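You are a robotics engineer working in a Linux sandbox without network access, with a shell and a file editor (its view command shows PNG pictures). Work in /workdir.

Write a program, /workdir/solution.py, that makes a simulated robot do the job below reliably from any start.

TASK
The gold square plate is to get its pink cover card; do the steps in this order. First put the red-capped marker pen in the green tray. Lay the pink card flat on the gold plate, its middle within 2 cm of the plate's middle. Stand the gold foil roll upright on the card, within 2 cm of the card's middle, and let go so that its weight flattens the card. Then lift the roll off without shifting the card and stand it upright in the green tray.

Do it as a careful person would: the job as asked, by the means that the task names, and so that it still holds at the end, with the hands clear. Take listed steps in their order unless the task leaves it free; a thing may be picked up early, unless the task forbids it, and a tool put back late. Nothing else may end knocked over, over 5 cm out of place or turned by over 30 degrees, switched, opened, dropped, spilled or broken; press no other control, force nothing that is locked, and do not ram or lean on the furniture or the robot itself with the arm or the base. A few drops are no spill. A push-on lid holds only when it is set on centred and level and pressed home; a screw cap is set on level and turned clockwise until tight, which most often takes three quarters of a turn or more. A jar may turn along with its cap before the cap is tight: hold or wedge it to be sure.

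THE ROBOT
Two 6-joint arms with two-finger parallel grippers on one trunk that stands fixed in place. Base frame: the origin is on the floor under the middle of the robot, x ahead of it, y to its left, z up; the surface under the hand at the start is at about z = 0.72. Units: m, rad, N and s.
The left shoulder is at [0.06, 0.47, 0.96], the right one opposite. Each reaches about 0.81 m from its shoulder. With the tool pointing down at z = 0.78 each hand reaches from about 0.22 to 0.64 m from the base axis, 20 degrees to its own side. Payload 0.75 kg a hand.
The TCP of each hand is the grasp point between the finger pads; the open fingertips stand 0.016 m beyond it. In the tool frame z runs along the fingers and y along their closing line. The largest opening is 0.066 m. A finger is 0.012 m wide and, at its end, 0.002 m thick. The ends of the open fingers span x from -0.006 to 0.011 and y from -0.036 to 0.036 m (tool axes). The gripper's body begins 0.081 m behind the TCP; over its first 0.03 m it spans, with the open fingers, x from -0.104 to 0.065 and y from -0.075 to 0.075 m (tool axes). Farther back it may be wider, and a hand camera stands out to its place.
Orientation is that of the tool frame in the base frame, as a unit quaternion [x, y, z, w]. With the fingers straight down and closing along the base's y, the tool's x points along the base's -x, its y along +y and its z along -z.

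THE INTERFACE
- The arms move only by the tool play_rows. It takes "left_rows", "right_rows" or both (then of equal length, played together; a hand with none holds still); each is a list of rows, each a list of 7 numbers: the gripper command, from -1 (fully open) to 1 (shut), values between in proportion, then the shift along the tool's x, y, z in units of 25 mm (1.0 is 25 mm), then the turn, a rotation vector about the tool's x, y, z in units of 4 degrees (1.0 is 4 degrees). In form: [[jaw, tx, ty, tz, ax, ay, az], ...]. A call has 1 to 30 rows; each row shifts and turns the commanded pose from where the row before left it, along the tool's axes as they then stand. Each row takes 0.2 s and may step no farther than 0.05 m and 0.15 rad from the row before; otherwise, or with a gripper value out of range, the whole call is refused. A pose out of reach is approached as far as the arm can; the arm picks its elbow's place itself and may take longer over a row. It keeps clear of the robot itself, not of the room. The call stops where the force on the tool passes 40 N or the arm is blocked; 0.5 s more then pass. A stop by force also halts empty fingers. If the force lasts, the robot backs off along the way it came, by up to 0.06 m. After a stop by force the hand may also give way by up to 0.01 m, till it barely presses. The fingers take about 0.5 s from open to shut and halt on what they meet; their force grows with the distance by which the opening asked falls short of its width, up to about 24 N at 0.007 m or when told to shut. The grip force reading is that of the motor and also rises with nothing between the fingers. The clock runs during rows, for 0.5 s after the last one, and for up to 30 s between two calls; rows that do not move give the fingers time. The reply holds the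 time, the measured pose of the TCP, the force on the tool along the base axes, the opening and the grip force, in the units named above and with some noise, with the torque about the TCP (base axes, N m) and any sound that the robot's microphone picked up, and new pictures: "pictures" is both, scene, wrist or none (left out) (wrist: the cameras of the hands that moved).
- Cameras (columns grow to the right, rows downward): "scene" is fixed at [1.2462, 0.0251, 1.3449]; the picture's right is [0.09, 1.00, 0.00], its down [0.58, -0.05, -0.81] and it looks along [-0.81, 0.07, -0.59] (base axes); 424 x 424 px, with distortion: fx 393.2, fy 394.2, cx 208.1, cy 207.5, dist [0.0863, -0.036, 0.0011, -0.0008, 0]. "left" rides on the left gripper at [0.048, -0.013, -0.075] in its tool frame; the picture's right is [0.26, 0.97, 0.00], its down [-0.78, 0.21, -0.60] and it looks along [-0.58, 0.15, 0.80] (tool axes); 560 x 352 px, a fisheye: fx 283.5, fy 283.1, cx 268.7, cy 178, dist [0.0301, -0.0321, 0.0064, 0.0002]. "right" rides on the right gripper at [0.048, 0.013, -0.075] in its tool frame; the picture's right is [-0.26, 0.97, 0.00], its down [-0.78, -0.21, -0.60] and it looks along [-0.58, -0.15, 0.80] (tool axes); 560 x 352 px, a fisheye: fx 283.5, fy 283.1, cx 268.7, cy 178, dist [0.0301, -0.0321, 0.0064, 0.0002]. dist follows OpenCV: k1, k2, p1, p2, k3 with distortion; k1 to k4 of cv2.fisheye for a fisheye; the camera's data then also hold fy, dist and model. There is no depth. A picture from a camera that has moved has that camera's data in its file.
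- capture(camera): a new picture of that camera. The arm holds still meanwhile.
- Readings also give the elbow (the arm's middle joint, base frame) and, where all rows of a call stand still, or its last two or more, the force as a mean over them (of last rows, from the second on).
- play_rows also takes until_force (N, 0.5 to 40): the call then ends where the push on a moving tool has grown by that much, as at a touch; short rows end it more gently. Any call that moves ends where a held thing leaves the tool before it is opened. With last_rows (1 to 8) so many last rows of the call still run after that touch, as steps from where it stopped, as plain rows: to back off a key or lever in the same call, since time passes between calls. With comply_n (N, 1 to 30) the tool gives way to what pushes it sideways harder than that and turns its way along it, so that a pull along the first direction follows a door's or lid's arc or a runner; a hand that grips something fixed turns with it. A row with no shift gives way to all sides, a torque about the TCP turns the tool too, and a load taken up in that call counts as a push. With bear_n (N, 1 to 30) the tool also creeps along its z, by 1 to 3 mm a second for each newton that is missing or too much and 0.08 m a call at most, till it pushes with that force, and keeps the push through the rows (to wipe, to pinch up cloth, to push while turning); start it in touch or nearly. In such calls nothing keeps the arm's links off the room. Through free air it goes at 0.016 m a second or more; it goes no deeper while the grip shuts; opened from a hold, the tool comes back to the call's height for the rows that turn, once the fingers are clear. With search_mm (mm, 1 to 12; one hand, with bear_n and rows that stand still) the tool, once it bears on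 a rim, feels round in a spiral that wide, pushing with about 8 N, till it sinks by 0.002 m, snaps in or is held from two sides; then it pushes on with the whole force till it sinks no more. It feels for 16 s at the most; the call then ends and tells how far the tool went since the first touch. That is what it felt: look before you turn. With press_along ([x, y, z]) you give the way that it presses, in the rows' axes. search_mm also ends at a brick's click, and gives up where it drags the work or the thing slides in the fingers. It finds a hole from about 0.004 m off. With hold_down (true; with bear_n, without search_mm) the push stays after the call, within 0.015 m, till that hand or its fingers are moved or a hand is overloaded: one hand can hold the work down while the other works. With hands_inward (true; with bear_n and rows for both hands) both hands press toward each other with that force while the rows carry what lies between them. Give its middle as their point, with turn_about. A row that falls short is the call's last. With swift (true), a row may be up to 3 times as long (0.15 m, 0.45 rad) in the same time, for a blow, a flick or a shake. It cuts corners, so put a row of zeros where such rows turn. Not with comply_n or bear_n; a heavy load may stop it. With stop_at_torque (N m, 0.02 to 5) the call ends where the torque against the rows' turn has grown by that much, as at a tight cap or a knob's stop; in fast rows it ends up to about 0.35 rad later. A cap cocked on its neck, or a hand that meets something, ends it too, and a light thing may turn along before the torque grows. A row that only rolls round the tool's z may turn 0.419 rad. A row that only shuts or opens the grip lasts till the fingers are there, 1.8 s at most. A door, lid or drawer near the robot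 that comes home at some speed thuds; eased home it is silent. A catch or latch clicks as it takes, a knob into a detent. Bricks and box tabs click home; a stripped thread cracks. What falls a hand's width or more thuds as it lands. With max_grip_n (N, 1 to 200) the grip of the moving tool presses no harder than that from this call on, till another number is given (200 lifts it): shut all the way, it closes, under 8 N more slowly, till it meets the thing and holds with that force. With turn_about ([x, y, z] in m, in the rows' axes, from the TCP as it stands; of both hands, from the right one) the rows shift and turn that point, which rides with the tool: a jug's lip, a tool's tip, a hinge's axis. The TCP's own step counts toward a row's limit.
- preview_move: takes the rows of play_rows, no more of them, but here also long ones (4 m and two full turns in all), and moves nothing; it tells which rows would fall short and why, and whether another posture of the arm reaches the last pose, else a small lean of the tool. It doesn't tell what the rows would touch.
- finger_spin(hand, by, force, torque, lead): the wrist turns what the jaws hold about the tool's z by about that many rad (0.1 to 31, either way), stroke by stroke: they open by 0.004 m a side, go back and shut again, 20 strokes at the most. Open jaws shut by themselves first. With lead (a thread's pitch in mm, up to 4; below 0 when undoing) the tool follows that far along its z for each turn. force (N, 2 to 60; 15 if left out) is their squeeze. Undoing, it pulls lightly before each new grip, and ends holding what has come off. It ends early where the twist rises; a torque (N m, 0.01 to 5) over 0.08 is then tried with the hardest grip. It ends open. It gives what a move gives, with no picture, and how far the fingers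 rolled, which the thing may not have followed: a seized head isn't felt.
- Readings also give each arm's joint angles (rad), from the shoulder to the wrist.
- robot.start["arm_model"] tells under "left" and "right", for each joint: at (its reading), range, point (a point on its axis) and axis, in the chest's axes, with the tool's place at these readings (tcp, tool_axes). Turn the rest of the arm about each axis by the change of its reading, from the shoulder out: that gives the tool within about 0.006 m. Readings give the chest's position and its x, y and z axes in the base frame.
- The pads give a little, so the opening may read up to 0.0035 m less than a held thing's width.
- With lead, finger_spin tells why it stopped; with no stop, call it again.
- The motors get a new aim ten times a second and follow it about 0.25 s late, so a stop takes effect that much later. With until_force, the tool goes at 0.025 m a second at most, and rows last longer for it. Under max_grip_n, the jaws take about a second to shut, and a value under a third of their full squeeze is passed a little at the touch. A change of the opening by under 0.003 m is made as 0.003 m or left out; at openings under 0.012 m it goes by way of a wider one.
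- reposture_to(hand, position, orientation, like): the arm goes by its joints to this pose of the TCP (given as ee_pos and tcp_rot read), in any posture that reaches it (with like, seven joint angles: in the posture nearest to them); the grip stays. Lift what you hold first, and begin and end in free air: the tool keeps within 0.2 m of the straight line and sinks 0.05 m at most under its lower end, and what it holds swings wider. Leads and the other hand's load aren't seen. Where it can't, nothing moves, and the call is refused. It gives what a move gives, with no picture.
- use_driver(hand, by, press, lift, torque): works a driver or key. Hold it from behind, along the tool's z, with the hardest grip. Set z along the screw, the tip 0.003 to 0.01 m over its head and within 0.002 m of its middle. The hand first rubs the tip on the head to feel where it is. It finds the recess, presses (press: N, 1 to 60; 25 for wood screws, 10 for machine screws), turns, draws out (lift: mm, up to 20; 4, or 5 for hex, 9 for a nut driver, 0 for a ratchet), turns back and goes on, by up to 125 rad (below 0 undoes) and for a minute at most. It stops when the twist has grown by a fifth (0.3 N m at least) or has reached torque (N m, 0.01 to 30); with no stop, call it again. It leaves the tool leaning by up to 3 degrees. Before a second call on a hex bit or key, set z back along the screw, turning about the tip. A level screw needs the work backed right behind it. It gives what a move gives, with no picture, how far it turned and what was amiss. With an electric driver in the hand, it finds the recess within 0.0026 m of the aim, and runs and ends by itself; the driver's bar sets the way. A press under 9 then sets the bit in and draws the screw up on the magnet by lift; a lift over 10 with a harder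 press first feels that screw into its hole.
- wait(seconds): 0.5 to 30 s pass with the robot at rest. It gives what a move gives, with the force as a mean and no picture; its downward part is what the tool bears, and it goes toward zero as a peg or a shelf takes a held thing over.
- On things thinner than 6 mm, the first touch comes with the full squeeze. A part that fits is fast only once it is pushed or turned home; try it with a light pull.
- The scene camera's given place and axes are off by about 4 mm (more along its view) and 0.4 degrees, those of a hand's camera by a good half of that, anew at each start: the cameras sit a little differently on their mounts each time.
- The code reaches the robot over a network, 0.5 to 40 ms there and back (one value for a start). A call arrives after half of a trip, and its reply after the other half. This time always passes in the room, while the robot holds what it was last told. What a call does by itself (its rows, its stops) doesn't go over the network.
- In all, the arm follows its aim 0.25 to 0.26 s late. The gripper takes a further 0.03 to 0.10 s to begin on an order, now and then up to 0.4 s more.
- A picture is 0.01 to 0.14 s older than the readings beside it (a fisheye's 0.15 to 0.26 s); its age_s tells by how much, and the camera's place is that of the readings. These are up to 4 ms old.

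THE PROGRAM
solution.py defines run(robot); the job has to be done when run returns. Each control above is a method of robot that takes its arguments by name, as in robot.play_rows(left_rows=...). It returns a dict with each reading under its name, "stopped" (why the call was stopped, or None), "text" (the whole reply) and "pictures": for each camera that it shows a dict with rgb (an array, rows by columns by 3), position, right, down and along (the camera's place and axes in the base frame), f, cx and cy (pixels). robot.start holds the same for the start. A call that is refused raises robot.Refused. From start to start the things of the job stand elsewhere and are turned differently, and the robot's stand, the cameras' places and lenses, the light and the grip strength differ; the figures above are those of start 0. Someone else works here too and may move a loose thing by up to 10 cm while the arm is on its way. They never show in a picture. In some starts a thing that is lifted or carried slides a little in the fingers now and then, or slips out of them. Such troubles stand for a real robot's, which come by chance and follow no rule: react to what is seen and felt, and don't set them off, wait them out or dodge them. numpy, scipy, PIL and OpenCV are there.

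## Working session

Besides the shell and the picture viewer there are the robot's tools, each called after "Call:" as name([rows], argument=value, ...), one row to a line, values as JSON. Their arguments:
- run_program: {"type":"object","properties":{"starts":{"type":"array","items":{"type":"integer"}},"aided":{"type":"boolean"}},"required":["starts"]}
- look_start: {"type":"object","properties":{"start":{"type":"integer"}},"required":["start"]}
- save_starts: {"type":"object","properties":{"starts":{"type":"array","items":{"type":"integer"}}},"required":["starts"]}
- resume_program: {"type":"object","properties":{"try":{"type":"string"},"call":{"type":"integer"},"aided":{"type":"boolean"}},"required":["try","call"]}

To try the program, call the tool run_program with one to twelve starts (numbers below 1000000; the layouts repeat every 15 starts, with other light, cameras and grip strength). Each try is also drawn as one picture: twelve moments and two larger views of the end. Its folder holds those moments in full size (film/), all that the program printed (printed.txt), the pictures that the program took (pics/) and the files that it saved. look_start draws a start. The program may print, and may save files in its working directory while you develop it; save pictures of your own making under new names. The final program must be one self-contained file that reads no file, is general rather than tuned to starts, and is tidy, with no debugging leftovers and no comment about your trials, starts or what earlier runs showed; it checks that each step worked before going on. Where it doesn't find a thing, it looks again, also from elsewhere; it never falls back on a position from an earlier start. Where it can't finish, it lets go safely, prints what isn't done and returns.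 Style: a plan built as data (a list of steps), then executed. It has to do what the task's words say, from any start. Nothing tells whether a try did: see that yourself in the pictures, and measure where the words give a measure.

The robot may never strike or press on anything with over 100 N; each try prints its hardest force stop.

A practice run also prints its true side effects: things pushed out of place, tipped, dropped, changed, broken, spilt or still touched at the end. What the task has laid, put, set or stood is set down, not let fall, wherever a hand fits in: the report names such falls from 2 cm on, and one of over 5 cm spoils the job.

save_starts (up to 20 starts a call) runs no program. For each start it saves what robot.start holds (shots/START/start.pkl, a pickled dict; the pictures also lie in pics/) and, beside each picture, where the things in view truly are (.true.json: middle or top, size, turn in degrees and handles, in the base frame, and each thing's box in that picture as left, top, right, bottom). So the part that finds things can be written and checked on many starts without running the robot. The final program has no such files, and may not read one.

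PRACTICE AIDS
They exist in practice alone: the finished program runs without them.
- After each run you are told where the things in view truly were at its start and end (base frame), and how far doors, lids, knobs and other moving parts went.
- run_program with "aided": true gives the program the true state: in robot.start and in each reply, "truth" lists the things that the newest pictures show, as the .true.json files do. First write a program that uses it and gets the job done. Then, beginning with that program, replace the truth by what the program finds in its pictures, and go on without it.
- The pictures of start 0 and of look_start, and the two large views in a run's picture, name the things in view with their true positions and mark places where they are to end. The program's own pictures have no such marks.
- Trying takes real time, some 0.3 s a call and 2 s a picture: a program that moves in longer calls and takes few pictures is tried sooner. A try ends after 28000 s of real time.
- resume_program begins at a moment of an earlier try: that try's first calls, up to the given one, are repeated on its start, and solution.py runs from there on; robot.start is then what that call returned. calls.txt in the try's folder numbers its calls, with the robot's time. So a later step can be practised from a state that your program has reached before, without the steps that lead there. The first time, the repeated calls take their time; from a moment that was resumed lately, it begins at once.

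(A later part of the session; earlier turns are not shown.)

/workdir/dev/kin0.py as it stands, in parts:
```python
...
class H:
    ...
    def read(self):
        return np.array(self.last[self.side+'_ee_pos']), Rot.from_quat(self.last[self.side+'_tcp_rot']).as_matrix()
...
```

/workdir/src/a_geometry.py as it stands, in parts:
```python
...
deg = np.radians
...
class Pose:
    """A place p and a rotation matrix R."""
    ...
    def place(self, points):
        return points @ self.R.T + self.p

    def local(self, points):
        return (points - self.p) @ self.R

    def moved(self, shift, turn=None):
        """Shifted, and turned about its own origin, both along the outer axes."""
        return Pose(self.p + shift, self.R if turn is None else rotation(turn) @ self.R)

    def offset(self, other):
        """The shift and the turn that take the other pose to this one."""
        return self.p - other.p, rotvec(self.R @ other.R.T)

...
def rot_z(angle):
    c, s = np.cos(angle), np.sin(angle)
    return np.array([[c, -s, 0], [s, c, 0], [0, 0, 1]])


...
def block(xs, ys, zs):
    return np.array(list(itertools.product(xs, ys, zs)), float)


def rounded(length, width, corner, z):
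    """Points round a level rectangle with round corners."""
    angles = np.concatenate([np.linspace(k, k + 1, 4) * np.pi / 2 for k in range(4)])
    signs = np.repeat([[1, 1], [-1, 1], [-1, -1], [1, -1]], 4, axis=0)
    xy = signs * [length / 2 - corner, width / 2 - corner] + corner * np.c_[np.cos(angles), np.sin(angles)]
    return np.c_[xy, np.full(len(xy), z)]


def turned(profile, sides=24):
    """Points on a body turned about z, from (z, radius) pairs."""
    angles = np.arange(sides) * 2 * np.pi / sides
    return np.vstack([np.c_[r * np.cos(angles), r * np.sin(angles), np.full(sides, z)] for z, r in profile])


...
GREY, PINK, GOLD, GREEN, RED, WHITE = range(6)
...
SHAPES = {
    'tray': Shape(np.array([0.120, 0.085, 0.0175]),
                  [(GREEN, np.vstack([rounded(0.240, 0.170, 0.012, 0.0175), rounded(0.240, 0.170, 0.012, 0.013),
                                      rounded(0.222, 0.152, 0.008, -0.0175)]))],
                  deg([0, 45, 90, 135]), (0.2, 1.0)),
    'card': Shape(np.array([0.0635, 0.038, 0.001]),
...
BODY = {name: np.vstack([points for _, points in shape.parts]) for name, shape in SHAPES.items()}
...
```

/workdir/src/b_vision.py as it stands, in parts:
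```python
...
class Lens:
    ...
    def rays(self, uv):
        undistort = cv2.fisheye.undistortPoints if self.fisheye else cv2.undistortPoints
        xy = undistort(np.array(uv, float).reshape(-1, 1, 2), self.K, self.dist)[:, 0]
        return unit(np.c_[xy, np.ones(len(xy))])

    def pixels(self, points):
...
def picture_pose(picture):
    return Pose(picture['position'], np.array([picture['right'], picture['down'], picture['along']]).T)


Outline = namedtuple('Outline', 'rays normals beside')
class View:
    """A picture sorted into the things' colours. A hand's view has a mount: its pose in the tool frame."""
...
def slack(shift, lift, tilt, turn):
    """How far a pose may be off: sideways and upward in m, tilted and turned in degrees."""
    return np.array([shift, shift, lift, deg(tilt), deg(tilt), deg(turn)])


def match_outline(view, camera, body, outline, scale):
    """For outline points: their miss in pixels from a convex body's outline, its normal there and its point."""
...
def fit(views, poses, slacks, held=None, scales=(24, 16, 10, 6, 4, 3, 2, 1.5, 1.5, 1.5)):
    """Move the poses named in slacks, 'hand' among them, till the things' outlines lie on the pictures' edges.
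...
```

```bash
cd /workdir && cat src/b_vision.py && cat dev/t_scene.py
```

```text
# ---------------------------------------------------------------- pictures

def sample(image, uv):
    """The image's values at sub-pixel places given as (rows, columns, 2)."""
    return cv2.remap(image, uv.astype(np.float32), None, cv2.INTER_LINEAR, borderMode=cv2.BORDER_REPLICATE)


def grown(mask, pixels):
    disc = cv2.getStructuringElement(cv2.MORPH_ELLIPSE, (2 * pixels + 1, 2 * pixels + 1))
    return cv2.dilate(mask.astype(np.uint8), disc) > 0


def in_work_area(points):
    return (points[..., 0] > 0.1) & (points[..., 0] < 0.95) & (np.abs(points[..., 1]) < 1.0)


class Lens:
    """Turns pixels into rays of the camera's own frame, and back."""

    def __init__(self, picture):
        self.fisheye = picture['model'] == 'fisheye'
        self.f, self.dist = picture['f'], np.array(picture['dist'], float)
        self.K = np.array([[self.f, 0, picture['cx']], [0, picture['fy'], picture['cy']], [0, 0, 1]])
        self.shape = picture['rgb'].shape[:2]

    def rays(self, uv):
        undistort = cv2.fisheye.undistortPoints if self.fisheye else cv2.undistortPoints
        xy = undistort(np.array(uv, float).reshape(-1, 1, 2), self.K, self.dist)[:, 0]
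        return unit(np.c_[xy, np.ones(len(xy))])

    def pixels(self, points):
        k, off_axis = self.dist, np.maximum(np.hypot(points[:, 0], points[:, 1]), 1e-9)
        angle = np.arctan2(off_axis, points[:, 2])
        if self.fisheye:
            a2 = np.minimum(angle, 1.3) ** 2
            xy = points[:, :2] * (angle * (1 + a2 * np.polyval(k[3::-1], a2)) / off_axis)[:, None]
        else:
            xy = points[:, :2] * (np.tan(np.minimum(angle, 1.3)) / off_axis)[:, None]
            x, y = np.clip(xy, -0.8, 0.8).T
            r2 = x * x + y * y
            xy = xy * (1 + k[0] * r2 + k[1] * r2 ** 2)[:, None] + np.c_[
                2 * k[2] * x * y + k[3] * (r2 + 2 * x * x), k[2] * (r2 + 2 * y * y) + 2 * k[3] * x * y]
        return xy @ self.K[:2, :2] + self.K[:2, 2]


def silhouette(points):
    """The corners, in order, of a convex body's outline as seen from the origin."""
    directions = unit(points)
    pole = unit(directions.mean(0))
    for _ in range(20):
        lean = directions @ pole
        if lean.min() > 0.1:
            break
        pole = unit(pole + 0.2 * directions[lean.argmin()])
    across = unit(np.cross(pole, [0.6, 0.8, 0.01]))
    flat = directions @ np.c_[across, np.cross(pole, across)] / np.maximum(directions @ pole, 0.02)[:, None]
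    return points[cv2.convexHull(flat.astype(np.float32), returnPoints=False)[:, 0]]


def picture_pose(picture):
    return Pose(picture['position'], np.array([picture['right'], picture['down'], picture['along']]).T)


Outline = namedtuple('Outline', 'rays normals beside')


class View:
    """A picture sorted into the things' colours. A hand's view has a mount: its pose in the tool frame."""

    def __init__(self, picture, camera, blockers, mount=None):
        self.lens, self.camera, self.mount = Lens(picture), camera, mount
        rows, columns = np.indices(self.lens.shape)
        self.hidden = grown(self.mask(blockers, camera), 5)
        self.hidden[[0, 1, -2, -1]] = self.hidden[:, [0, 1, -2, -1]] = True
        if self.lens.fisheye:
            self.hidden |= np.hypot(columns - picture['cx'], rows - picture['cy']) > 1.07 * self.lens.f
        rgb = cv2.GaussianBlur(picture['rgb'].astype(np.float32), (0, 0), 0.7)
        self.rgb = rgb / self.table_colour(rgb, np.c_[columns[::8, ::8].ravel(), rows[::8, ::8].ravel()])
        self.labels, self.saturation = self.sort_colours()
        self.outlines = {colour: self.trace(colour) for colour in (PINK, GOLD, GREEN, RED, WHITE)}

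    def mask(self, bodies, camera):
        """The pixels that convex bodies cover."""
        mask = np.zeros(self.lens.shape, np.uint8)
        for body in bodies:
            corners = silhouette(camera.local(body))
            edges = np.linspace(corners, np.roll(corners, -1, 0), 6, endpoint=False, axis=1).reshape(-1, 3)
            if (unit(edges)[:, 2] > 0.3).any():
                cv2.fillPoly(mask, [np.round(self.lens.pixels(edges) * 8).astype(np.int32)], 1, shift=3)
        return mask > 0

    def on_plane(self, uv, height):
        """Where pixels meet a level plane; far away for those that look above it."""
        rays = self.lens.rays(uv) @ self.camera.R.T
        return self.camera.p + rays * ((height - self.camera.p[2]) / np.minimum(rays[:, 2], -1e-3))[:, None]

    def table_colour(self, rgb, uv):
        uv = uv[~self.hidden[uv[:, 1], uv[:, 0]]]
        on_table = in_work_area(self.on_plane(uv, TABLE))
        colours = rgb[uv[:, 1], uv[:, 0]] + 1
        dull = (np.ptp(colours, axis=1) < 0.33 * colours.max(1)) & (colours.max(1) < 200)
        colours = colours[next(keep for keep in (dull & on_table, dull, dull | True) if keep.sum() > 30)]
        brightness = colours.mean(1, keepdims=True)
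        return (np.median(colours / brightness, 0) * np.median(brightness)).astype(np.float32)

    def sort_colours(self):
        hue, saturation, value = cv2.split(cv2.cvtColor(self.rgb, cv2.COLOR_RGB2HSV))
        chroma = saturation * value
        labels = np.zeros(self.lens.shape, np.uint8)
        labels[(hue > 295) & (hue <= 343) & (saturation > 0.17) & (chroma > 0.22)] = PINK
        labels[(hue > 17) & (hue < 65) & (saturation > 0.22) & (chroma > 0.20)] = GOLD
        labels[(hue > 100) & (hue < 175) & (saturation > 0.22) & (chroma > 0.10)] = GREEN
        red = ((hue > 343) | (hue < 13)) & (saturation > 0.38) & (chroma > 0.3)
        labels[red & ~grown(labels == PINK, 1) | red & (saturation > 0.5)] = RED
        if self.mount is None:
            around = cv2.morphologyEx(value, cv2.MORPH_OPEN, np.ones((19, 19)))
            white = (labels == GREY) & (saturation < 0.25) & (value > 1.55 * around) & (value > 1.4)
            _, blobs = cv2.connectedComponents(white.astype(np.uint8))
            labels[white & np.isin(blobs, blobs[grown(labels == RED, 3)])] = WHITE
        for colour in (PINK, GOLD, GREEN, RED, WHITE):
            _, blobs, stats, _ = cv2.connectedComponentsWithStats((labels == colour).astype(np.uint8))
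            labels[(labels == colour) & (stats[blobs, cv2.CC_STAT_AREA] < 8)] = GREY
        return labels, saturation

    def trace(self, colour):
        """Sub-pixel points along the outer edges of a colour, with their normals and what lies beside them."""
        mask = (self.labels == colour).astype(np.uint8)
        contours, _ = cv2.findContours(mask, cv2.RETR_EXTERNAL, cv2.CHAIN_APPROX_NONE)
        points = np.vstack([c[::1 + len(c) // 150, 0] for c in contours] + [np.zeros((0, 2), int)])
        points = points[~self.hidden[points[:, 1], points[:, 0]]]
        if len(points) == 0:
            return Outline(np.zeros((0, 3)), np.zeros((0, 3)), np.zeros(0, int))
        cv2.drawContours(mask, contours, -1, 1, -1)
        soft = cv2.GaussianBlur(mask.astype(np.float32), (0, 0), 1.8)
        normals = -unit(np.stack([cv2.Sobel(soft, -1, *d)[points[:, 1], points[:, 0]] for d in ((1, 0), (0, 1))], 1))
        line = points[:, None] + normals[:, None] * np.arange(-2.0, 3.01, 0.5)[:, None]
        profile = sample(self.rgb, line)
        if colour != WHITE:
            profile = profile - 0.8 * profile.mean(2, keepdims=True)
        step = profile[:, 0] - profile[:, -1]
        share = np.einsum('nkc,nc->nk', profile - profile[:, -1:], step) / ((step ** 2).sum(1)[:, None] + 1e-9)
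        edge = points + normals * (0.5 * np.clip(share, 0, 1).sum(1) - 2.25)[:, None]
        outside = np.clip(np.round(line[:, -1]).astype(int), 0, np.array(self.lens.shape[::-1]) - 1)
        rays = self.lens.rays(edge)
        tangents = self.lens.rays(edge + normals[:, ::-1] * [-1, 1]) - rays
        return Outline(rays, unit(np.cross(tangents, rays)), self.labels[outside[:, 1], outside[:, 0]])

    def seen_from(self, poses):
        return self.camera if self.mount is None or 'hand' not in poses else poses['hand'] @ self.mount

    def colours_before(self, name, poses):
        """The colours of those things that would cover this one where they overlap in the picture."""
        eye, own = self.seen_from(poses).p, poses[name]
        colours = []
        for other in set(poses) & set(SHAPES) - {name}:
            pose = poses[other]
            nearer = np.linalg.norm(pose.p - eye) < np.linalg.norm(own.p - eye)
            if pose.p[2] > span(name, own)[1] or (nearer and own.p[2] < span(other, pose)[1]):
                colours += [colour for colour, _ in SHAPES[other].parts]
        return [colour for colour in colours if colour != SHAPES[name].parts[0][0]]

    def evidence(self, name, poses):
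        """The share of a thing that should be in sight, and how well the picture bears it out (up to 1)."""
        camera, pose = self.seen_from(poses), poses[name]
        parts = [(colour, pose.place(points)) for colour, points in SHAPES[name].parts if colour != WHITE
                 or self.mount is None]
        inside = self.mask([points for _, points in parts], camera)
        if inside.sum() < 20:
            return 0.0, 0.0
        coloured = np.isin(self.labels, [colour for colour, _ in parts])
        covered = self.hidden | grown(np.isin(self.labels, self.colours_before(name, poses)), 1)
        core = inside & ~grown(~inside, 1) & ~covered
        if core.sum() < 15:
            return 0.0, 0.0
        twin = {'roll': 'plate', 'plate': 'roll'}.get(name)
        if twin in poses:
            covered = covered | grown(self.mask([poses[twin].place(BODY[twin])], camera), 3)
        ring = grown(inside, 5) & ~grown(inside, 2) & ~covered
        match = coloured[core].mean() - 2 * (coloured[ring].mean() if ring.any() else 0.0)
        lowest, highest = SHAPES[name].saturation
        if (core & coloured).any() and not lowest <= np.median(self.saturation[core & coloured]) <= highest:
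            match -= 0.3
        corners = self.lens.pixels(camera.local(np.vstack([points for _, points in parts])))
        framed = ((corners >= 0) & (corners < self.lens.shape[::-1])).all(1).mean()
        return max(framed, 0.2) * core.sum() / (inside & ~grown(~inside, 1)).sum(), match


def finger_contrast(picture, mount):
    """How sharp the picture is across the open fingers' edges, for each trial shift of the camera's mount."""
    lens = Lens(picture)
    ends = np.vstack([FINGER_EDGES, FINGER_EDGES * [1, -1, 1]])
    counts = np.ceil(np.linalg.norm(ends[:, 1] - ends[:, 0], axis=1) / 0.003).astype(int) + 3
    points = np.vstack([np.linspace(a, b, n + 2)[1:-1] for (a, b), n in zip(ends, counts)])
    along = np.repeat(unit(ends[:, 1] - ends[:, 0]), counts, axis=0)
    uv = lens.pixels(mount.local(points))
    normals = unit(lens.pixels(mount.local(points + 0.001 * along)) - uv)[:, ::-1] * [-1, 1]
    slopes = np.stack([((lens.pixels(mount.local(points - 0.001 * axis)) - uv) * normals).sum(1) / 0.001
                       for axis in np.eye(3)], 1)
    grey = np.log(cv2.GaussianBlur(picture['rgb'].astype(np.float32).mean(2), (0, 0), 1.0) + 12)
    steps = np.arange(-60, 60.1, 0.5)
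    profile = sample(grey, uv[:, None] + normals[:, None] * steps[:, None])
    sharpness = np.sqrt(np.abs(np.gradient(profile, axis=1)) + 0.004)
    index = np.clip(np.round((MOUNT_SHIFTS @ slopes.T - steps[0]) * 2).astype(int), 0, len(steps) - 1)
    return sharpness[np.arange(len(points)), index].mean(1)


MOUNT_SHIFTS = block(*[np.arange(-0.007, 0.0071, 0.0005)] * 3)


# ---------------------------------------------------------------- fitting the model to pictures

def slack(shift, lift, tilt, turn):
    """How far a pose may be off: sideways and upward in m, tilted and turned in degrees."""
    return np.array([shift, shift, lift, deg(tilt), deg(tilt), deg(turn)])


def match_outline(view, camera, body, outline, scale):
    """For outline points: their miss in pixels from a convex body's outline, its normal there and its point."""
    corners = silhouette(camera.local(body))
    following = np.roll(corners, -1, 0)
    normals = unit(np.cross(corners, following))
    normals *= -np.sign((normals @ corners.mean(0)).sum())
    misses = view.lens.f * outline.rays @ normals.T
    agreement = outline.normals @ normals.T
    edge = (misses - 6 * scale * (1 - agreement)).argmax(1)
    each = np.arange(len(edge))
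    a, b, normal = corners[edge], following[edge], normals[edge]
    side = np.cross(outline.rays, normal)
    from_a, from_b = (a * side).sum(1), (b * side).sum(1)
    point = a + (b - a) * np.clip(from_a / (from_a - from_b + 1e-12), 0, 1)[:, None]
    miss = misses[each, edge]
    distance = np.maximum(np.abs(miss), misses.max(1)) + np.where(agreement[each, edge] < 0.75, 1e3, 0)
    return miss, distance, normal @ camera.R.T, camera.place(point)


def fit(views, poses, slacks, held=None, scales=(24, 16, 10, 6, 4, 3, 2, 1.5, 1.5, 1.5)):
    """Move the poses named in slacks, 'hand' among them, till the things' outlines lie on the pictures' edges.

    The held thing rides with the hand, and its slack is along the hand's axes.
    """
    prior, poses = poses, dict(poses)
    columns = {name: slice(6 * i, 6 * i + 6) for i, name in enumerate(slacks)}
    names = [name for name in poses if name in SHAPES]
    pieces = [(view, colour, [(name, points, ~np.isin(outline.beside, view.colours_before(name, poses)))
                              for name in names for tint, points in SHAPES[name].parts if tint == colour])
              for view in views for colour, outline in view.outlines.items() if len(outline.rays)]
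    pieces = [(view, colour, parts) for view, colour, parts in pieces
              if any(name in slacks for name, _, _ in parts) or (parts and view.mount and 'hand' in slacks)]
    for scale in scales:
        normal_matrix, gradient = np.zeros((6 * len(slacks),) * 2), np.zeros(6 * len(slacks))
        for name, spread in slacks.items():
            expected, axes = prior[name], np.eye(3)
            if name == held:
                expected, axes = poses['hand'] @ prior['hand'].inv() @ expected, poses['hand'].R
            weight = np.kron(np.eye(2), axes.T) / spread[:, None]
            normal_matrix[columns[name], columns[name]] = weight.T @ weight
            gradient[columns[name]] = weight.T @ weight @ np.concatenate(poses[name].offset(expected))
        for view, colour, parts in pieces:
            camera, width = view.seen_from(poses), scale if view.mount else max(scale / 3, 1.0)
            matches = [match_outline(view, camera, poses[name].place(points), view.outlines[colour], width)
                       for name, points, _ in parts]
            owner = np.argmin([distance for _, distance, _, _ in matches], 0)
            for i, ((name, _, usable), (miss, distance, normal, point)) in enumerate(zip(parts, matches)):
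                weight = np.where((owner == i) & usable, np.maximum(1 - (distance / (2.5 * width)) ** 2, 0) ** 2, 0)
                weight *= min(1.0, 60 / (weight.sum() + 1e-9)) / max(1.0, width / 2) ** 2
                push = -view.lens.f * normal / np.linalg.norm(point - camera.p, axis=1)[:, None]
                jacobian = np.zeros((len(miss), len(gradient)))
                for mover, share in ((name, 1), ('hand', (name == held) - (view.mount is not None))):
                    if mover in slacks:
                        jacobian[:, columns[mover]] = share * np.c_[push, np.cross(point - poses[mover].p, push)]
                normal_matrix += jacobian.T @ (jacobian * weight[:, None])
                gradient += jacobian.T @ (miss * weight)
        step, hand = -np.linalg.solve(normal_matrix, gradient), poses.get('hand')
        for name in slacks:
            poses[name] = poses[name].moved(step[columns[name]][:3], step[columns[name]][3:])
        if held and 'hand' in slacks:
            poses[held] = poses['hand'] @ hand.inv() @ poses[held]
    return poses


def rested(view, name, pose, things, height=None):
    """Fit a thing that rests on something, from a guess; returns its pose, share in sight and match."""
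    for scales in ((30, 20, 12, 8, 5, 3, 3), (6, 4, 3, 3)):
        floor = support(name, pose.p, things) if height is None else height
        pose = pose.moved((floor - span(name, pose)[0]) * UP)
        pose = fit([view], {**things, name: pose}, {name: slack(0.05, 1e-5, 0.01, 60)}, scales=scales)[name]
    return (pose, *view.evidence(name, {**things, name: pose}))


def search(view, name, things):
    """Look all over a picture for a thing, in each way that it can rest; returns its pose or None."""
    others = {other: pose for other, pose in things.items() if other != name}
    shape = SHAPES[name]
    attitudes = [rot_z(yaw) for yaw in shape.yaws]
    if name == 'roll':
        attitudes += [rot_z(yaw) @ rot_y(np.pi / 2) for yaw in deg([0, 45, 90, 135])]
    heights = [None, TABLE + 2 * SHAPES['roll'].half[2]] if name == 'card' else [None]
    mask = view.labels == shape.parts[0][0]
    blobs = [mask]
    if shape.parts[0][0] == GOLD:
        blobs.append(mask & (view.saturation > shape.saturation[0]) & (view.saturation < shape.saturation[1]))
    seeds = []
    for blob in blobs:
        _, _, stats, centres = cv2.connectedComponentsWithStats(blob.astype(np.uint8))
        for area, centre in zip(stats[1:, cv2.CC_STAT_AREA], centres[1:]):
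            spot = view.on_plane(centre, TABLE + shape.half[2])[0]
            size = area * (np.linalg.norm(spot - view.camera.p) / view.lens.f) ** 2
            if in_work_area(spot) and size > 0.15 * shape.half[0] * shape.half[1] and all(
                    np.hypot(*(centre - seed)) > 3 for _, seed in seeds):
                seeds.append((size, centre))
    best, best_score = None, 0.0
    for (_, centre), height, R in itertools.product(sorted(seeds, key=lambda s: -s[0])[:6], heights, attitudes):
        spot = view.on_plane(centre, (height or TABLE) + shape.half[2])[0]
        pose, share, match = rested(view, name, Pose(spot - (0.042 * R[:, 0] if name == 'pen' else 0), R), others,
                                    height)
        score = match + 0.2 * share + 0.05 * (pose.R[2, 2] > 0.9)
        if share > 0.2 and match > 0.6 and score > best_score:
            best, best_score = pose, score
    return best


import sys, pickle, json, time
exec(open('src/a_geometry.py').read()+open('src/b_vision.py').read())
np.set_printoptions(linewidth=200, suppress=True, precision=1)
N={'tray':'tray','card':'lot card','roll':'foil roll','plate':'blanking plate','pen':'marker pen'}
for s in range(int(sys.argv[1]),int(sys.argv[2])):
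    st=pickle.load(open(f'shots/{s}/start.pkl','rb')); pic=st['pictures']['scene']
    T={t['name']:t for t in json.load(open(f'shots/{s}/pics/000_scene.true.json'))['things']}
    t0=time.time(); v=View(pic,picture_pose(pic),[]); things={}; out=''
    for n in ('tray','card','plate','pen','roll'):
        p=search(v,n,things)
        if p is None: out+=f' | {n} NONE'; continue
        things[n]=p
    errs={n:(p.p-T[N[n]]['centre'])*1000 for n,p in things.items()}
    m=np.median([e for e in errs.values()],0)
    for n,p in things.items():
        per={'tray':180,'card':180,'plate':90,'pen':360,'roll':1e-9}[n]
        sh,ma=v.evidence(n,things); e=errs[n]-m
        out+=f" | {n} {e[0]:4.1f} {e[1]:4.1f} {e[2]:2.0f} {(np.degrees(p.yaw)-T[N[n]]['yaw']+per/2)%per-per/2:3.0f}d {sh:.2f} {ma:.2f}"
    print(s,f'{time.time()-t0:.1f}s',m[:2],out)
```

```bash
cd /workdir && cat dev/arm1.py && cat dev/mont.py && diff <(cat dev/arm1.py) solution.py
```

```text
import numpy as np, pickle
from scipy.spatial.transform import Rotation as Rot
np.set_printoptions(linewidth=200, suppress=True)
UP = np.array([0,0,1.0]); deg = np.radians
def rot_y(a):
    c, s = np.cos(a), np.sin(a)
    return np.array([[c, 0, s], [0, 1, 0], [-s, 0, c]])
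def rot_z(a):
    c, s = np.cos(a), np.sin(a)
    return np.array([[c, -s, 0], [s, c, 0], [0, 0, 1]])
def tool_rot(heading, dip, roll=0.0):
    return rot_z(heading) @ rot_y(np.pi/2 + dip) @ rot_z(roll)
def flat(a): return np.array([np.cos(a), np.sin(a), 0])
LOG = []
class Arm:
    def __init__(self, robot, side):
        self.robot, self.side = robot, side
        start = robot.start
        m = start['arm_model'][side]
        p = np.array(m['point']); at = m['at']
        self.shoulder = np.array(start['chest position']) + p[1]
        self.sign = np.sign(m['axis'][0][2])
        up = p[3]-p[1]
        self.upper = np.linalg.norm(up); self.fore = np.linalg.norm(p[5]-p[3]); self.hand = np.linalg.norm(np.array(m['tcp'])-p[5])
        self.bend = np.arctan2(np.hypot(up[0], up[1]), up[2]) - at[1]
        self.range = np.array(m['range'])
        self.jaw = -1.0
        self.take(start)
        self.aim = self.q.copy()
        self.lo = np.array([-4,-10,0,-10,-5,-4,-3])*1e-3
        self.hi = np.array([2,30,0,10,5,8,3])*1e-3
    def take(self, reply):
        self.last = reply
        self.p = np.array(reply[self.side+'_ee_pos'])
        self.q = np.array(reply[self.side+'_joint angles'])
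        self.R = Rot.from_quat(reply[self.side+'_tcp_rot']).as_matrix()
    def fk(self, q):
        s = self.sign
        R1 = rot_z(s*q[0])
        e = self.shoulder + R1 @ rot_y(q[1]+self.bend)[:,2]*self.upper
        R4 = R1 @ rot_y(q[1]+q[3])
        w = e + R4[:,2]*self.fore
        R = R4 @ rot_z(s*q[4]) @ rot_y(q[5]) @ rot_z(s*q[6])
        return w + R[:,2]*self.hand, R
    def ik(self, p, R, k):
        s = self.sign
        w = p - R[:,2]*self.hand - self.shoulder
        a = np.arctan2(w[1], w[0]); r = np.hypot(w[0], w[1]); d = np.hypot(r, w[2])
        c = (self.upper**2 + d*d - self.fore**2)/(2*self.upper*d)
        if abs(c) > 1: return None
        u = np.arctan2(r, w[2]) - np.arccos(c)
        f = np.arctan2(r - self.upper*np.sin(u), w[2] - self.upper*np.cos(u))
        M = (rot_z(a) @ rot_y(f)).T @ R
        q6 = k*np.arccos(np.clip(M[2,2], -1, 1))
        a5 = np.arctan2(k*M[1,2], k*M[0,2]); a7 = np.arctan2(k*M[2,1], -k*M[2,0])
        return np.array([s*a, u-self.bend, 0, f-u+self.bend, s*a5, q6, s*a7])
    def call(self, name, **kw):
        r = getattr(self.robot, name)(**kw)
        self.take(r)
        LOG.append(dict(side=self.side, aim=self.aim.copy(), reply=r))
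        if r['stopped']: print('STOP', r['stopped'])
        return r
    def follow(self, path, jaws=None, **kw):
        lag = self.q - self.aim; prev = self.q
        p0, R0 = self.fk(self.aim); rows = []; way = np.zeros(7)
        for i, q in enumerate(path):
            dq = q - prev; prev = q
            way = np.where(way*dq > 0, way+dq, np.where(np.abs(dq) > 1e-4, dq, way))
            lag = np.clip(lag - 12*dq, self.lo, self.hi)
            aim = q - lag
            p1, R1 = self.fk(aim)
            if jaws is not None: self.jaw = jaws[i]
            rows.append([float(v) for v in (self.jaw, *(R0.T@(p1-p0)/0.025), *(np.degrees(Rot.from_matrix(R0.T@R1).as_rotvec())/4))])
            p0, R0 = p1, R1
        self.aim = aim; q0 = self.q
        for i in range(0, len(rows), 30):
            k = dict(kw)
            if i+30 < len(rows): k.pop('pictures', None)
            r = self.call('play_rows', **{self.side+'_rows': rows[i:i+30]}, **k)
        lag = self.q - self.aim
        self.lo = np.where((way > 0.01) & (np.abs(lag-self.lo) < 0.02), (self.lo+lag)/2, self.lo)
        self.hi = np.where((way < -0.01) & (np.abs(lag-self.hi) < 0.02), (self.hi+lag)/2, self.hi)
        return r
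    def line(self, p, R, step=0.02, turn=0.08, tag='', **kw):
        p = np.array(p, float)
        rv = Rot.from_matrix(self.R.T @ R).as_rotvec()
        n = int(max(1, np.ceil(np.linalg.norm(p-self.p)/step), np.ceil(np.linalg.norm(rv)/turn)))
        path = [self.ik(self.p+(p-self.p)*t, self.R@Rot.from_rotvec(rv*t).as_matrix(), np.sign(self.q[5])) for t in np.arange(1,n+1)/n]
        r = self.follow(path+path[-1:], **kw)
        self.report(p, R, tag)
        return r
    def jump(self, p, R, k, tag=''):
        q = self.ik(np.array(p), R, k); self.aim = q
        t = self.last['clock']
        self.call('reposture_to', hand=self.side, position=[float(v) for v in p], orientation=[float(v) for v in Rot.from_matrix(R).as_quat()], like=[float(v) for v in q])
        self.report(p, R, tag+' jump')
    def grip(self, jaw, n=4, **kw):
        jaws = np.linspace(self.jaw, jaw, n+1)[1:]; self.jaw = jaw
        r = self.call('play_rows', **{self.side+'_rows': [[float(j),0,0,0,0,0,0] for j in [*jaws, jaw, jaw]]}, **kw)
        self.report(*self.fk(self.aim), 'grip')
        return r
    def snap(self, cams):
        for c in cams:
            r = self.robot.capture(camera=c); LOG.append(dict(side=self.side, aim=self.aim.copy(), reply={**self.last, **r}))
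    def report(self, p, R, tag):
        r = self.last; s = self.side
        print(f"{len(LOG):3d} {r['clock']:5.1f} {tag:12s}", np.round(p,3), 'err', ((self.p-p)*1000).round(1), np.degrees(Rot.from_matrix(self.R@R.T).as_rotvec()).round(1), 'q', self.q.round(2), 'lag', ((self.q-self.aim)*1000).round(0)[[0,1,3,4,5,6]], 'F', r[s+'_ft_force'], 'w', r[s+'_width'], r[s+'_gripper_force'])
        for t in r.get('truth') or []:
            if t['name'] in ('lot card','foil roll','marker pen'): print('          ', t['name'], t['centre'], t['yaw'], t['tilt'], t['foot_top_z'])
import pickle, sys, numpy as np, cv2
from PIL import Image
def montage(run, idx, out, cams=('left','right','scene'), per=2):
    D=pickle.load(open(f'{run}/log.pkl','rb'))
    tiles=[]
    for i in idx:
        pics=D['log'][i-1]['reply'].get('pictures') or {}
        t=np.zeros((352,560+352,3),np.uint8)
        for c,p in pics.items():
            if c=='scene': t[:,560:]=cv2.resize(p['rgb'][72:,36:388],(352,352))
            else: t[:,:560]=p['rgb']
        cv2.putText(t,str(i),(5,20),0,0.7,(255,255,0),2); tiles.append(t)
    while len(tiles)%per: tiles.append(tiles[0]*0)
    Image.fromarray(np.vstack([np.hstack(tiles[i:i+per]) for i in range(0,len(tiles),per)])).save(out)
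if __name__=='__main__':
    montage(sys.argv[1],[int(a) for a in sys.argv[3:]],sys.argv[2])
109a110,154
> 
> def run(robot):
>     try: work(robot)
>     finally: pickle.dump(dict(start=robot.start, log=LOG), open('log.pkl','wb'))
> def work(robot):
>     T = {t['name']: t for t in robot.start['truth']}
>     L = Arm(robot, 'left')
>     card = np.array(T['lot card']['centre']); plate = np.array(T['blanking plate']['centre'])
>     h = deg(T['lot card']['yaw']-180)
>     R = tool_rot(h, deg(10), deg(-90))
>     g = card - 0.053*flat(h) + 0.012*UP
>     L.jump(g - 0.06*flat(h) + 0.10*UP, R, -1); print(L.last['text'])
>     L.snap(['scene','left'])
>     L.line(g - 0.06*flat(h) + 0.03*UP, R, pictures='both')
>     L.line(g - 0.05*flat(h), R, pictures='both')
>     L.line(g, R, step=0.008, pictures='both')
>     L.grip(0.4, pictures='both')
>     L.grip(1, pictures='both')
>     L.line(g + 0.05*UP, R, step=0.01, pictures='both')
>     h2 = np.arctan2(*(plate-L.shoulder)[1::-1]) - deg(20); dip = deg(28)
>     R2 = tool_rot(h2, dip, deg(-90))
>     z = 0.72 + 0.116*np.sin(dip)
>     g2 = plate + (0.0635 - 0.116*np.cos(dip))*flat(h2); g2[2] = z
>     L.line(g2 + 0.12*UP, R2, pictures='both')
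>     L.line(g2 + 0.02*UP, R2, pictures='both')
>     L.line(g2, R2, step=0.005, pictures='both')
>     L.grip(0.5, pictures='both')
>     L.grip(0, pictures='both')
>     L.grip(-0.5, pictures='both')
>     L.grip(-1, pictures='both')
>     L.line(g2 - 0.015*flat(h2), R2, step=0.005, pictures='both')
>     L.line(g2 - 0.04*flat(h2), R2, step=0.005, pictures='both')
>     L.line(g2 - 0.05*flat(h2)+0.15*UP, R2, pictures='both')
>     roll = np.array(T['foil roll']['centre'])
>     h = np.arctan2(*(roll-L.shoulder)[1::-1]); R = tool_rot(h, deg(65))
>     g = roll + 0.02*UP
>     L.jump(g - 0.08*flat(h) + 0.12*UP, R, 1)
>     L.snap(['scene','left'])
>     L.line(g - 0.06*flat(h) + 0.05*UP, R, pictures='both')
>     L.line(g - 0.055*flat(h) + 0.01*UP, R, pictures='both')
>     L.line(g, R, step=0.008, pictures='both')
>     L.grip(1, pictures='both')
>     L.line(g + 0.05*UP, R, step=0.01, pictures='both')
>     L.line(g, R, step=0.01, pictures='both')
>     L.grip(-1, pictures='both')
```

```bash
cd /workdir && cat > dev/labels.py <<'EOF'
import sys, pickle, json
exec(open('src/a_geometry.py').read()+open('src/b_vision.py').read())
from PIL import Image
PAL=np.array([[60,60,60],[255,120,200],[230,190,40],[30,200,90],[255,30,30],[255,255,255]],np.uint8)
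tiles=[]
for s in map(int,sys.argv[2:]):
    st=pickle.load(open(f'shots/{s}/start.pkl','rb')); pic=st['pictures']['scene']
    T={t['name']:t for t in json.load(open(f'shots/{s}/pics/000_scene.true.json'))['things']}
    v=View(pic,picture_pose(pic),[])
    t=T['tray']; b=t['box'] if 'box' in t else None
    c=v.lens.pixels(v.camera.local(np.array([t['centre']])))[0]
    x,y=int(np.clip(c[0]-75,0,424-150)),int(np.clip(c[1]-50,0,424-100))
    a=cv2.resize(pic['rgb'][y:y+100,x:x+150],None,fx=3,fy=3,interpolation=cv2.INTER_NEAREST)
    l=cv2.resize(PAL[v.labels][y:y+100,x:x+150],None,fx=3,fy=3,interpolation=cv2.INTER_NEAREST)
    P=Pose(t['centre'],rot_z(deg(t['yaw'])))
    for u in v.lens.pixels(v.camera.local(P.place(BODY['tray']))): cv2.circle(l,tuple(np.round((u-[x,y]+.5)*3).astype(int)),1,(255,255,0),-1)
    cv2.putText(a,str(s),(5,20),0,0.7,(255,255,0),2)
    tiles.append(np.hstack([a,l]))
Image.fromarray(np.vstack([np.hstack(tiles[i:i+2]) for i in range(0,len(tiles),2)])).save(sys.argv[1])
EOF
python3 dev/t_scene.py 0 12; python3 dev/labels.py pics/tray_lab.png 0 1 2 3 4 5 6 7
```

```text
0 0.5s [5.6 4.8]  | tray  5.6  0.2  1  -1d 1.00 0.68 | card -1.5 -0.7  0  -0d 1.00 1.00 | plate  0.0  0.0  0   0d 1.00 1.00 | pen  3.1 -3.4 -0   0d 1.00 0.97 | roll -2.5  0.1 -1   0d 0.48 0.97
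1 0.5s [-3.7 12.4]  | tray NONE | card  0.7  1.6  0   0d 1.00 1.00 | plate -0.9 -0.8  0  -0d 1.00 1.00 | pen -0.7 -4.1 -0  -1d 1.00 0.98 | roll  0.9  0.8 -1  -0d 0.48 0.96
2 0.4s [0.1 8.1]  | tray NONE | card  0.1  0.2  0  -0d 1.00 1.00 | plate  1.5 -2.3  0  -0d 1.00 1.00 | pen -1.0 -0.2 -0  -1d 1.00 0.96 | roll -0.1  1.6 -1   0d 0.55 0.98
3 0.6s [ 3.9 -0.1]  | tray  4.9  2.2  1  -0d 1.00 0.87 | card -0.7  0.2  0   1d 1.00 0.99 | plate  0.0  0.0  0   1d 0.90 0.99 | pen  2.4 -0.7 -0  -1d 1.00 0.96 | roll -1.2 -0.7 -1  -0d 0.41 0.98
4 0.3s [0.1 9.1]  | tray  5.3  0.0  1   0d 1.00 0.99 | card -2.7 -0.2  0   1d 1.00 0.99 | plate  0.0 -1.0  0  -0d 1.00 0.79 | pen  0.1  1.6 -0  -1d 1.00 0.98 | roll -3.1  0.8 -1  -0d 0.39 0.95
5 0.3s [-9.6 15. ]  | tray NONE | card -0.2  2.8  0  -1d 1.00 1.00 | plate  0.6 -2.8  1   0d 1.00 1.00 | pen -0.3 -5.0 -0  -1d 1.00 0.98 | roll  0.2  2.9 -1  -0d 0.38 0.95
6 0.4s [ 7.6 -5.2]  | tray  3.7 -0.3  1   0d 1.00 0.60 | card -0.7 -0.9  0  -0d 1.00 1.00 | plate  0.0  0.6  0  -0d 1.00 1.00 | pen  2.2  0.0 -0  -1d 1.00 0.96 | roll -1.0  0.7 -1   0d 0.34 0.98
7 0.5s [-4.5  2.3]  | tray NONE | card  1.3 -0.1  0  -0d 1.00 1.00 | plate -0.5  0.1  0  -1d 1.00 1.00 | pen -0.3 -0.5 -0  -1d 1.00 0.95 | roll  0.3  0.3 -1   0d 0.39 0.97
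8 0.4s [ 3.2 -3.1]  | tray  6.2  0.6  1   0d 1.00 0.78 | card -2.6 -0.9  0   0d 1.00 1.00 | plate  0.3  0.0  0   0d 1.00 1.00 | pen  0.0 -3.1 -0   0d 1.00 0.95 | roll -3.9  0.6 -1   0d 0.44 0.97
9 0.4s [12.   7.6]  | tray NONE | card -0.6  0.1  0   0d 1.00 0.99 | plate  0.6 -0.1  1   1d 0.54 0.94 | pen  3.6 -0.9 -0  -0d 1.00 0.97 | roll -1.1  0.9 -1  -0d 0.46 0.97
10 0.4s [-3.6 -3.5]  | tray NONE | card -0.9 -1.2  0   0d 1.00 0.99 | plate  0.9 -0.3  1   0d 1.00 1.00 | pen  3.4  4.0 -0   1d 1.00 0.97 | roll -2.1  0.3 -1   0d 0.37 0.95
11 0.5s [-3.   3.5]  | tray NONE | card -0.5  1.1  0   1d 1.00 0.99 | plate  0.2 -1.1  1  -1d 1.00 1.00 | pen  0.1 -3.3 -0   0d 1.00 0.97 | roll -0.1  2.4 -1   0d 0.49 0.96
```

View /workdir/pics/tray_lab.png

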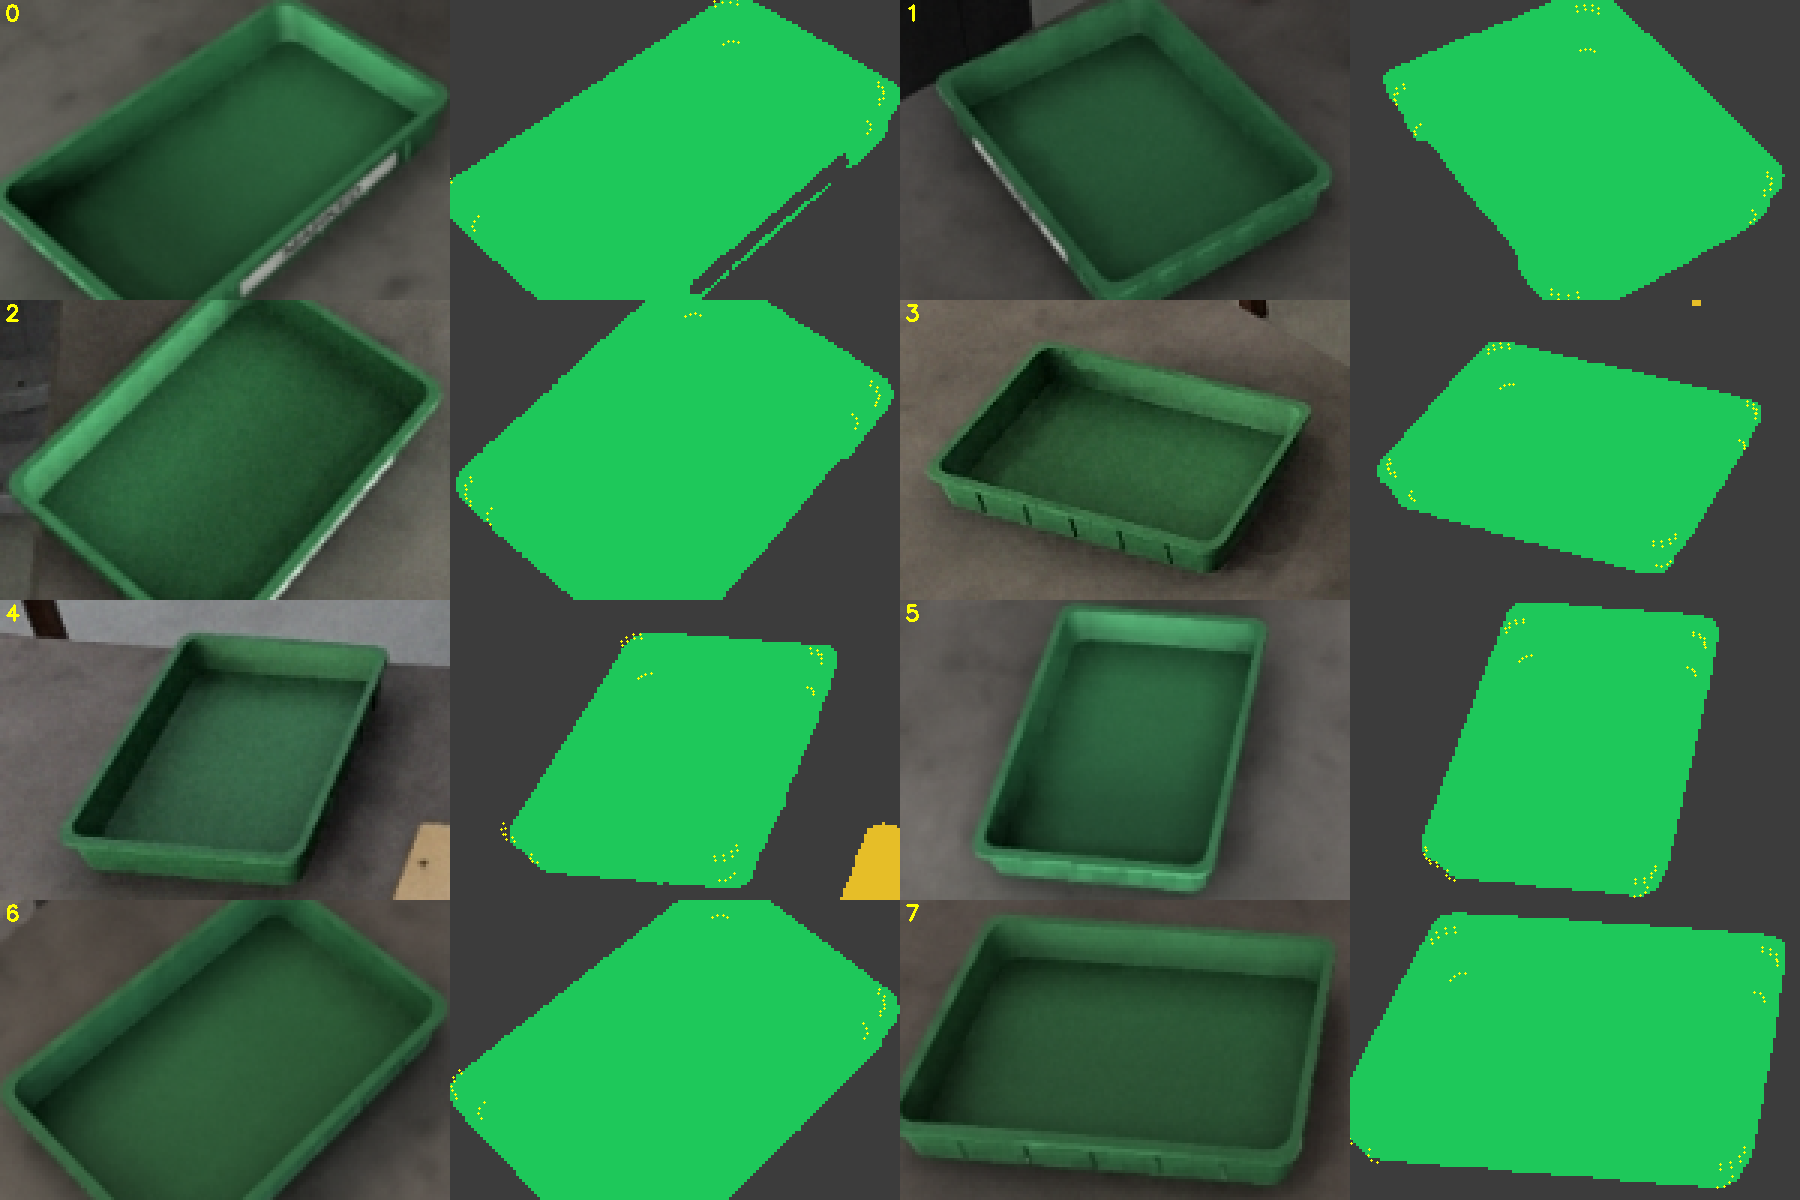

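```bash
cd /workdir && cat > dev/shapes.py <<'EOF'
import sys, pickle, json
exec(open('src/a_geometry.py').read()+open('src/b_vision.py').read())
from scipy.optimize import least_squares
from scipy.sparse import lil_matrix
np.set_printoptions(linewidth=200, suppress=True, precision=2)
N={'tray':'tray','card':'lot card','roll':'foil roll','plate':'blanking plate','pen':'marker pen'}
def bodies(x):
    a=x/1000
    return {'tray':[(GREEN,np.vstack([rounded(a[0],a[1],a[2],0.0175),rounded(a[0],a[1],a[2],0.0175-a[3]),rounded(a[4],a[5],0.010,-0.0175)]))],
      'card':[(PINK,block((-a[6]/2,a[6]/2),(-a[7]/2,a[7]/2),(-.0008,.0008)))],
      'plate':[(GOLD,np.vstack([rounded(a[8],a[8],0.004,-0.0045),rounded(a[8],a[8],0.004,0.002),rounded(a[8]-.004,a[8]-.004,0.003,0.0045)]))],
      'roll':[(GOLD,turned([(-a[10],a[9]),(a[10],a[9])]))],
      'pen':[SHAPES['pen'].parts[0]]}
x0=np.array([252,182,12,4,230,160,127,76,86,28,40.5])
data=[]
for s in range(45):
    st=pickle.load(open(f'shots/{s}/start.pkl','rb')); pic=st['pictures']['scene']
    T={t['name']:t for t in json.load(open(f'shots/{s}/pics/000_scene.true.json'))['things']}
    P={n:Pose(T[N[n]]['centre'],rot_z(deg(T[N[n]]['yaw']))) for n in N}
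    v=View(pic,picture_pose(pic),[]); v.mount=Pose()
    SHAPES['tray']=SHAPES['tray']._replace(parts=bodies(x0)['tray'])
    cam=fit([v],{**P,'hand':v.camera},{'hand':slack(0.01,0.01,1,1)})['hand']
    sel=[]
    for n,parts in bodies(x0).items():
        for k,(c,b) in enumerate(parts):
            o=v.outlines[c]; m,d,_,_=match_outline(v,cam,P[n].place(b),o,2)
            ok=(d<5)&(o.beside==GREY)
            if ok.sum()>5: sel.append((n,k,Outline(o.rays[ok],o.normals[ok],o.beside[ok])))
    data.append((v,cam,P,sel))
def res_one(x,c,d):
    v,cam,P,sel=d; B=bodies(x); cam=cam.moved(c[:3]/1000,c[3:]/1000)
    r=[match_outline(v,cam,P[n].place(B[n][k][1]),o,2)[0] for n,k,o in sel]
    sh,tu=cam.offset(v.camera)
    return np.concatenate(r+[sh/0.004*2,tu/deg(0.4)*2])
def res(z): return np.concatenate([res_one(z[:11],z[11+6*i:17+6*i],d) for i,d in enumerate(data)])
z0=np.r_[x0,np.zeros(6*len(data))]
ns=[len(res_one(x0,np.zeros(6),d)) for d in data]; S=lil_matrix((sum(ns),len(z0))); o=0
for i,n in enumerate(ns): S[o:o+n,:11]=1; S[o:o+n,11+6*i:17+6*i]=1; o+=n
r=least_squares(res,z0,jac_sparsity=S,loss='cauchy',f_scale=0.7,max_nfev=25,diff_step=None,x_scale=1.0)
print(r.x[:11], np.median(np.abs(r.fun)))
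off=np.array([np.r_[d[1].moved(r.x[11+6*i:14+6*i]/1000,r.x[14+6*i:17+6*i]/1000).offset(d[0].camera)] for i,d in enumerate(data)])
print(off.mean(0)*1000, off.std(0)*1000)
EOF
time python3 dev/shapes.py
```

```text
[250.81 180.74  15.03   2.92 231.47 160.14 128.56  77.33  86.77  26.96  42.01] 0.19967137685896102
[ 0.43  3.08  3.2  -5.43 -0.81  0.5 ] [4.53 5.07 6.12 5.91 6.67 5.04]
real	0m30.971s
user	0m33.392s
sys	0m0.360s
```

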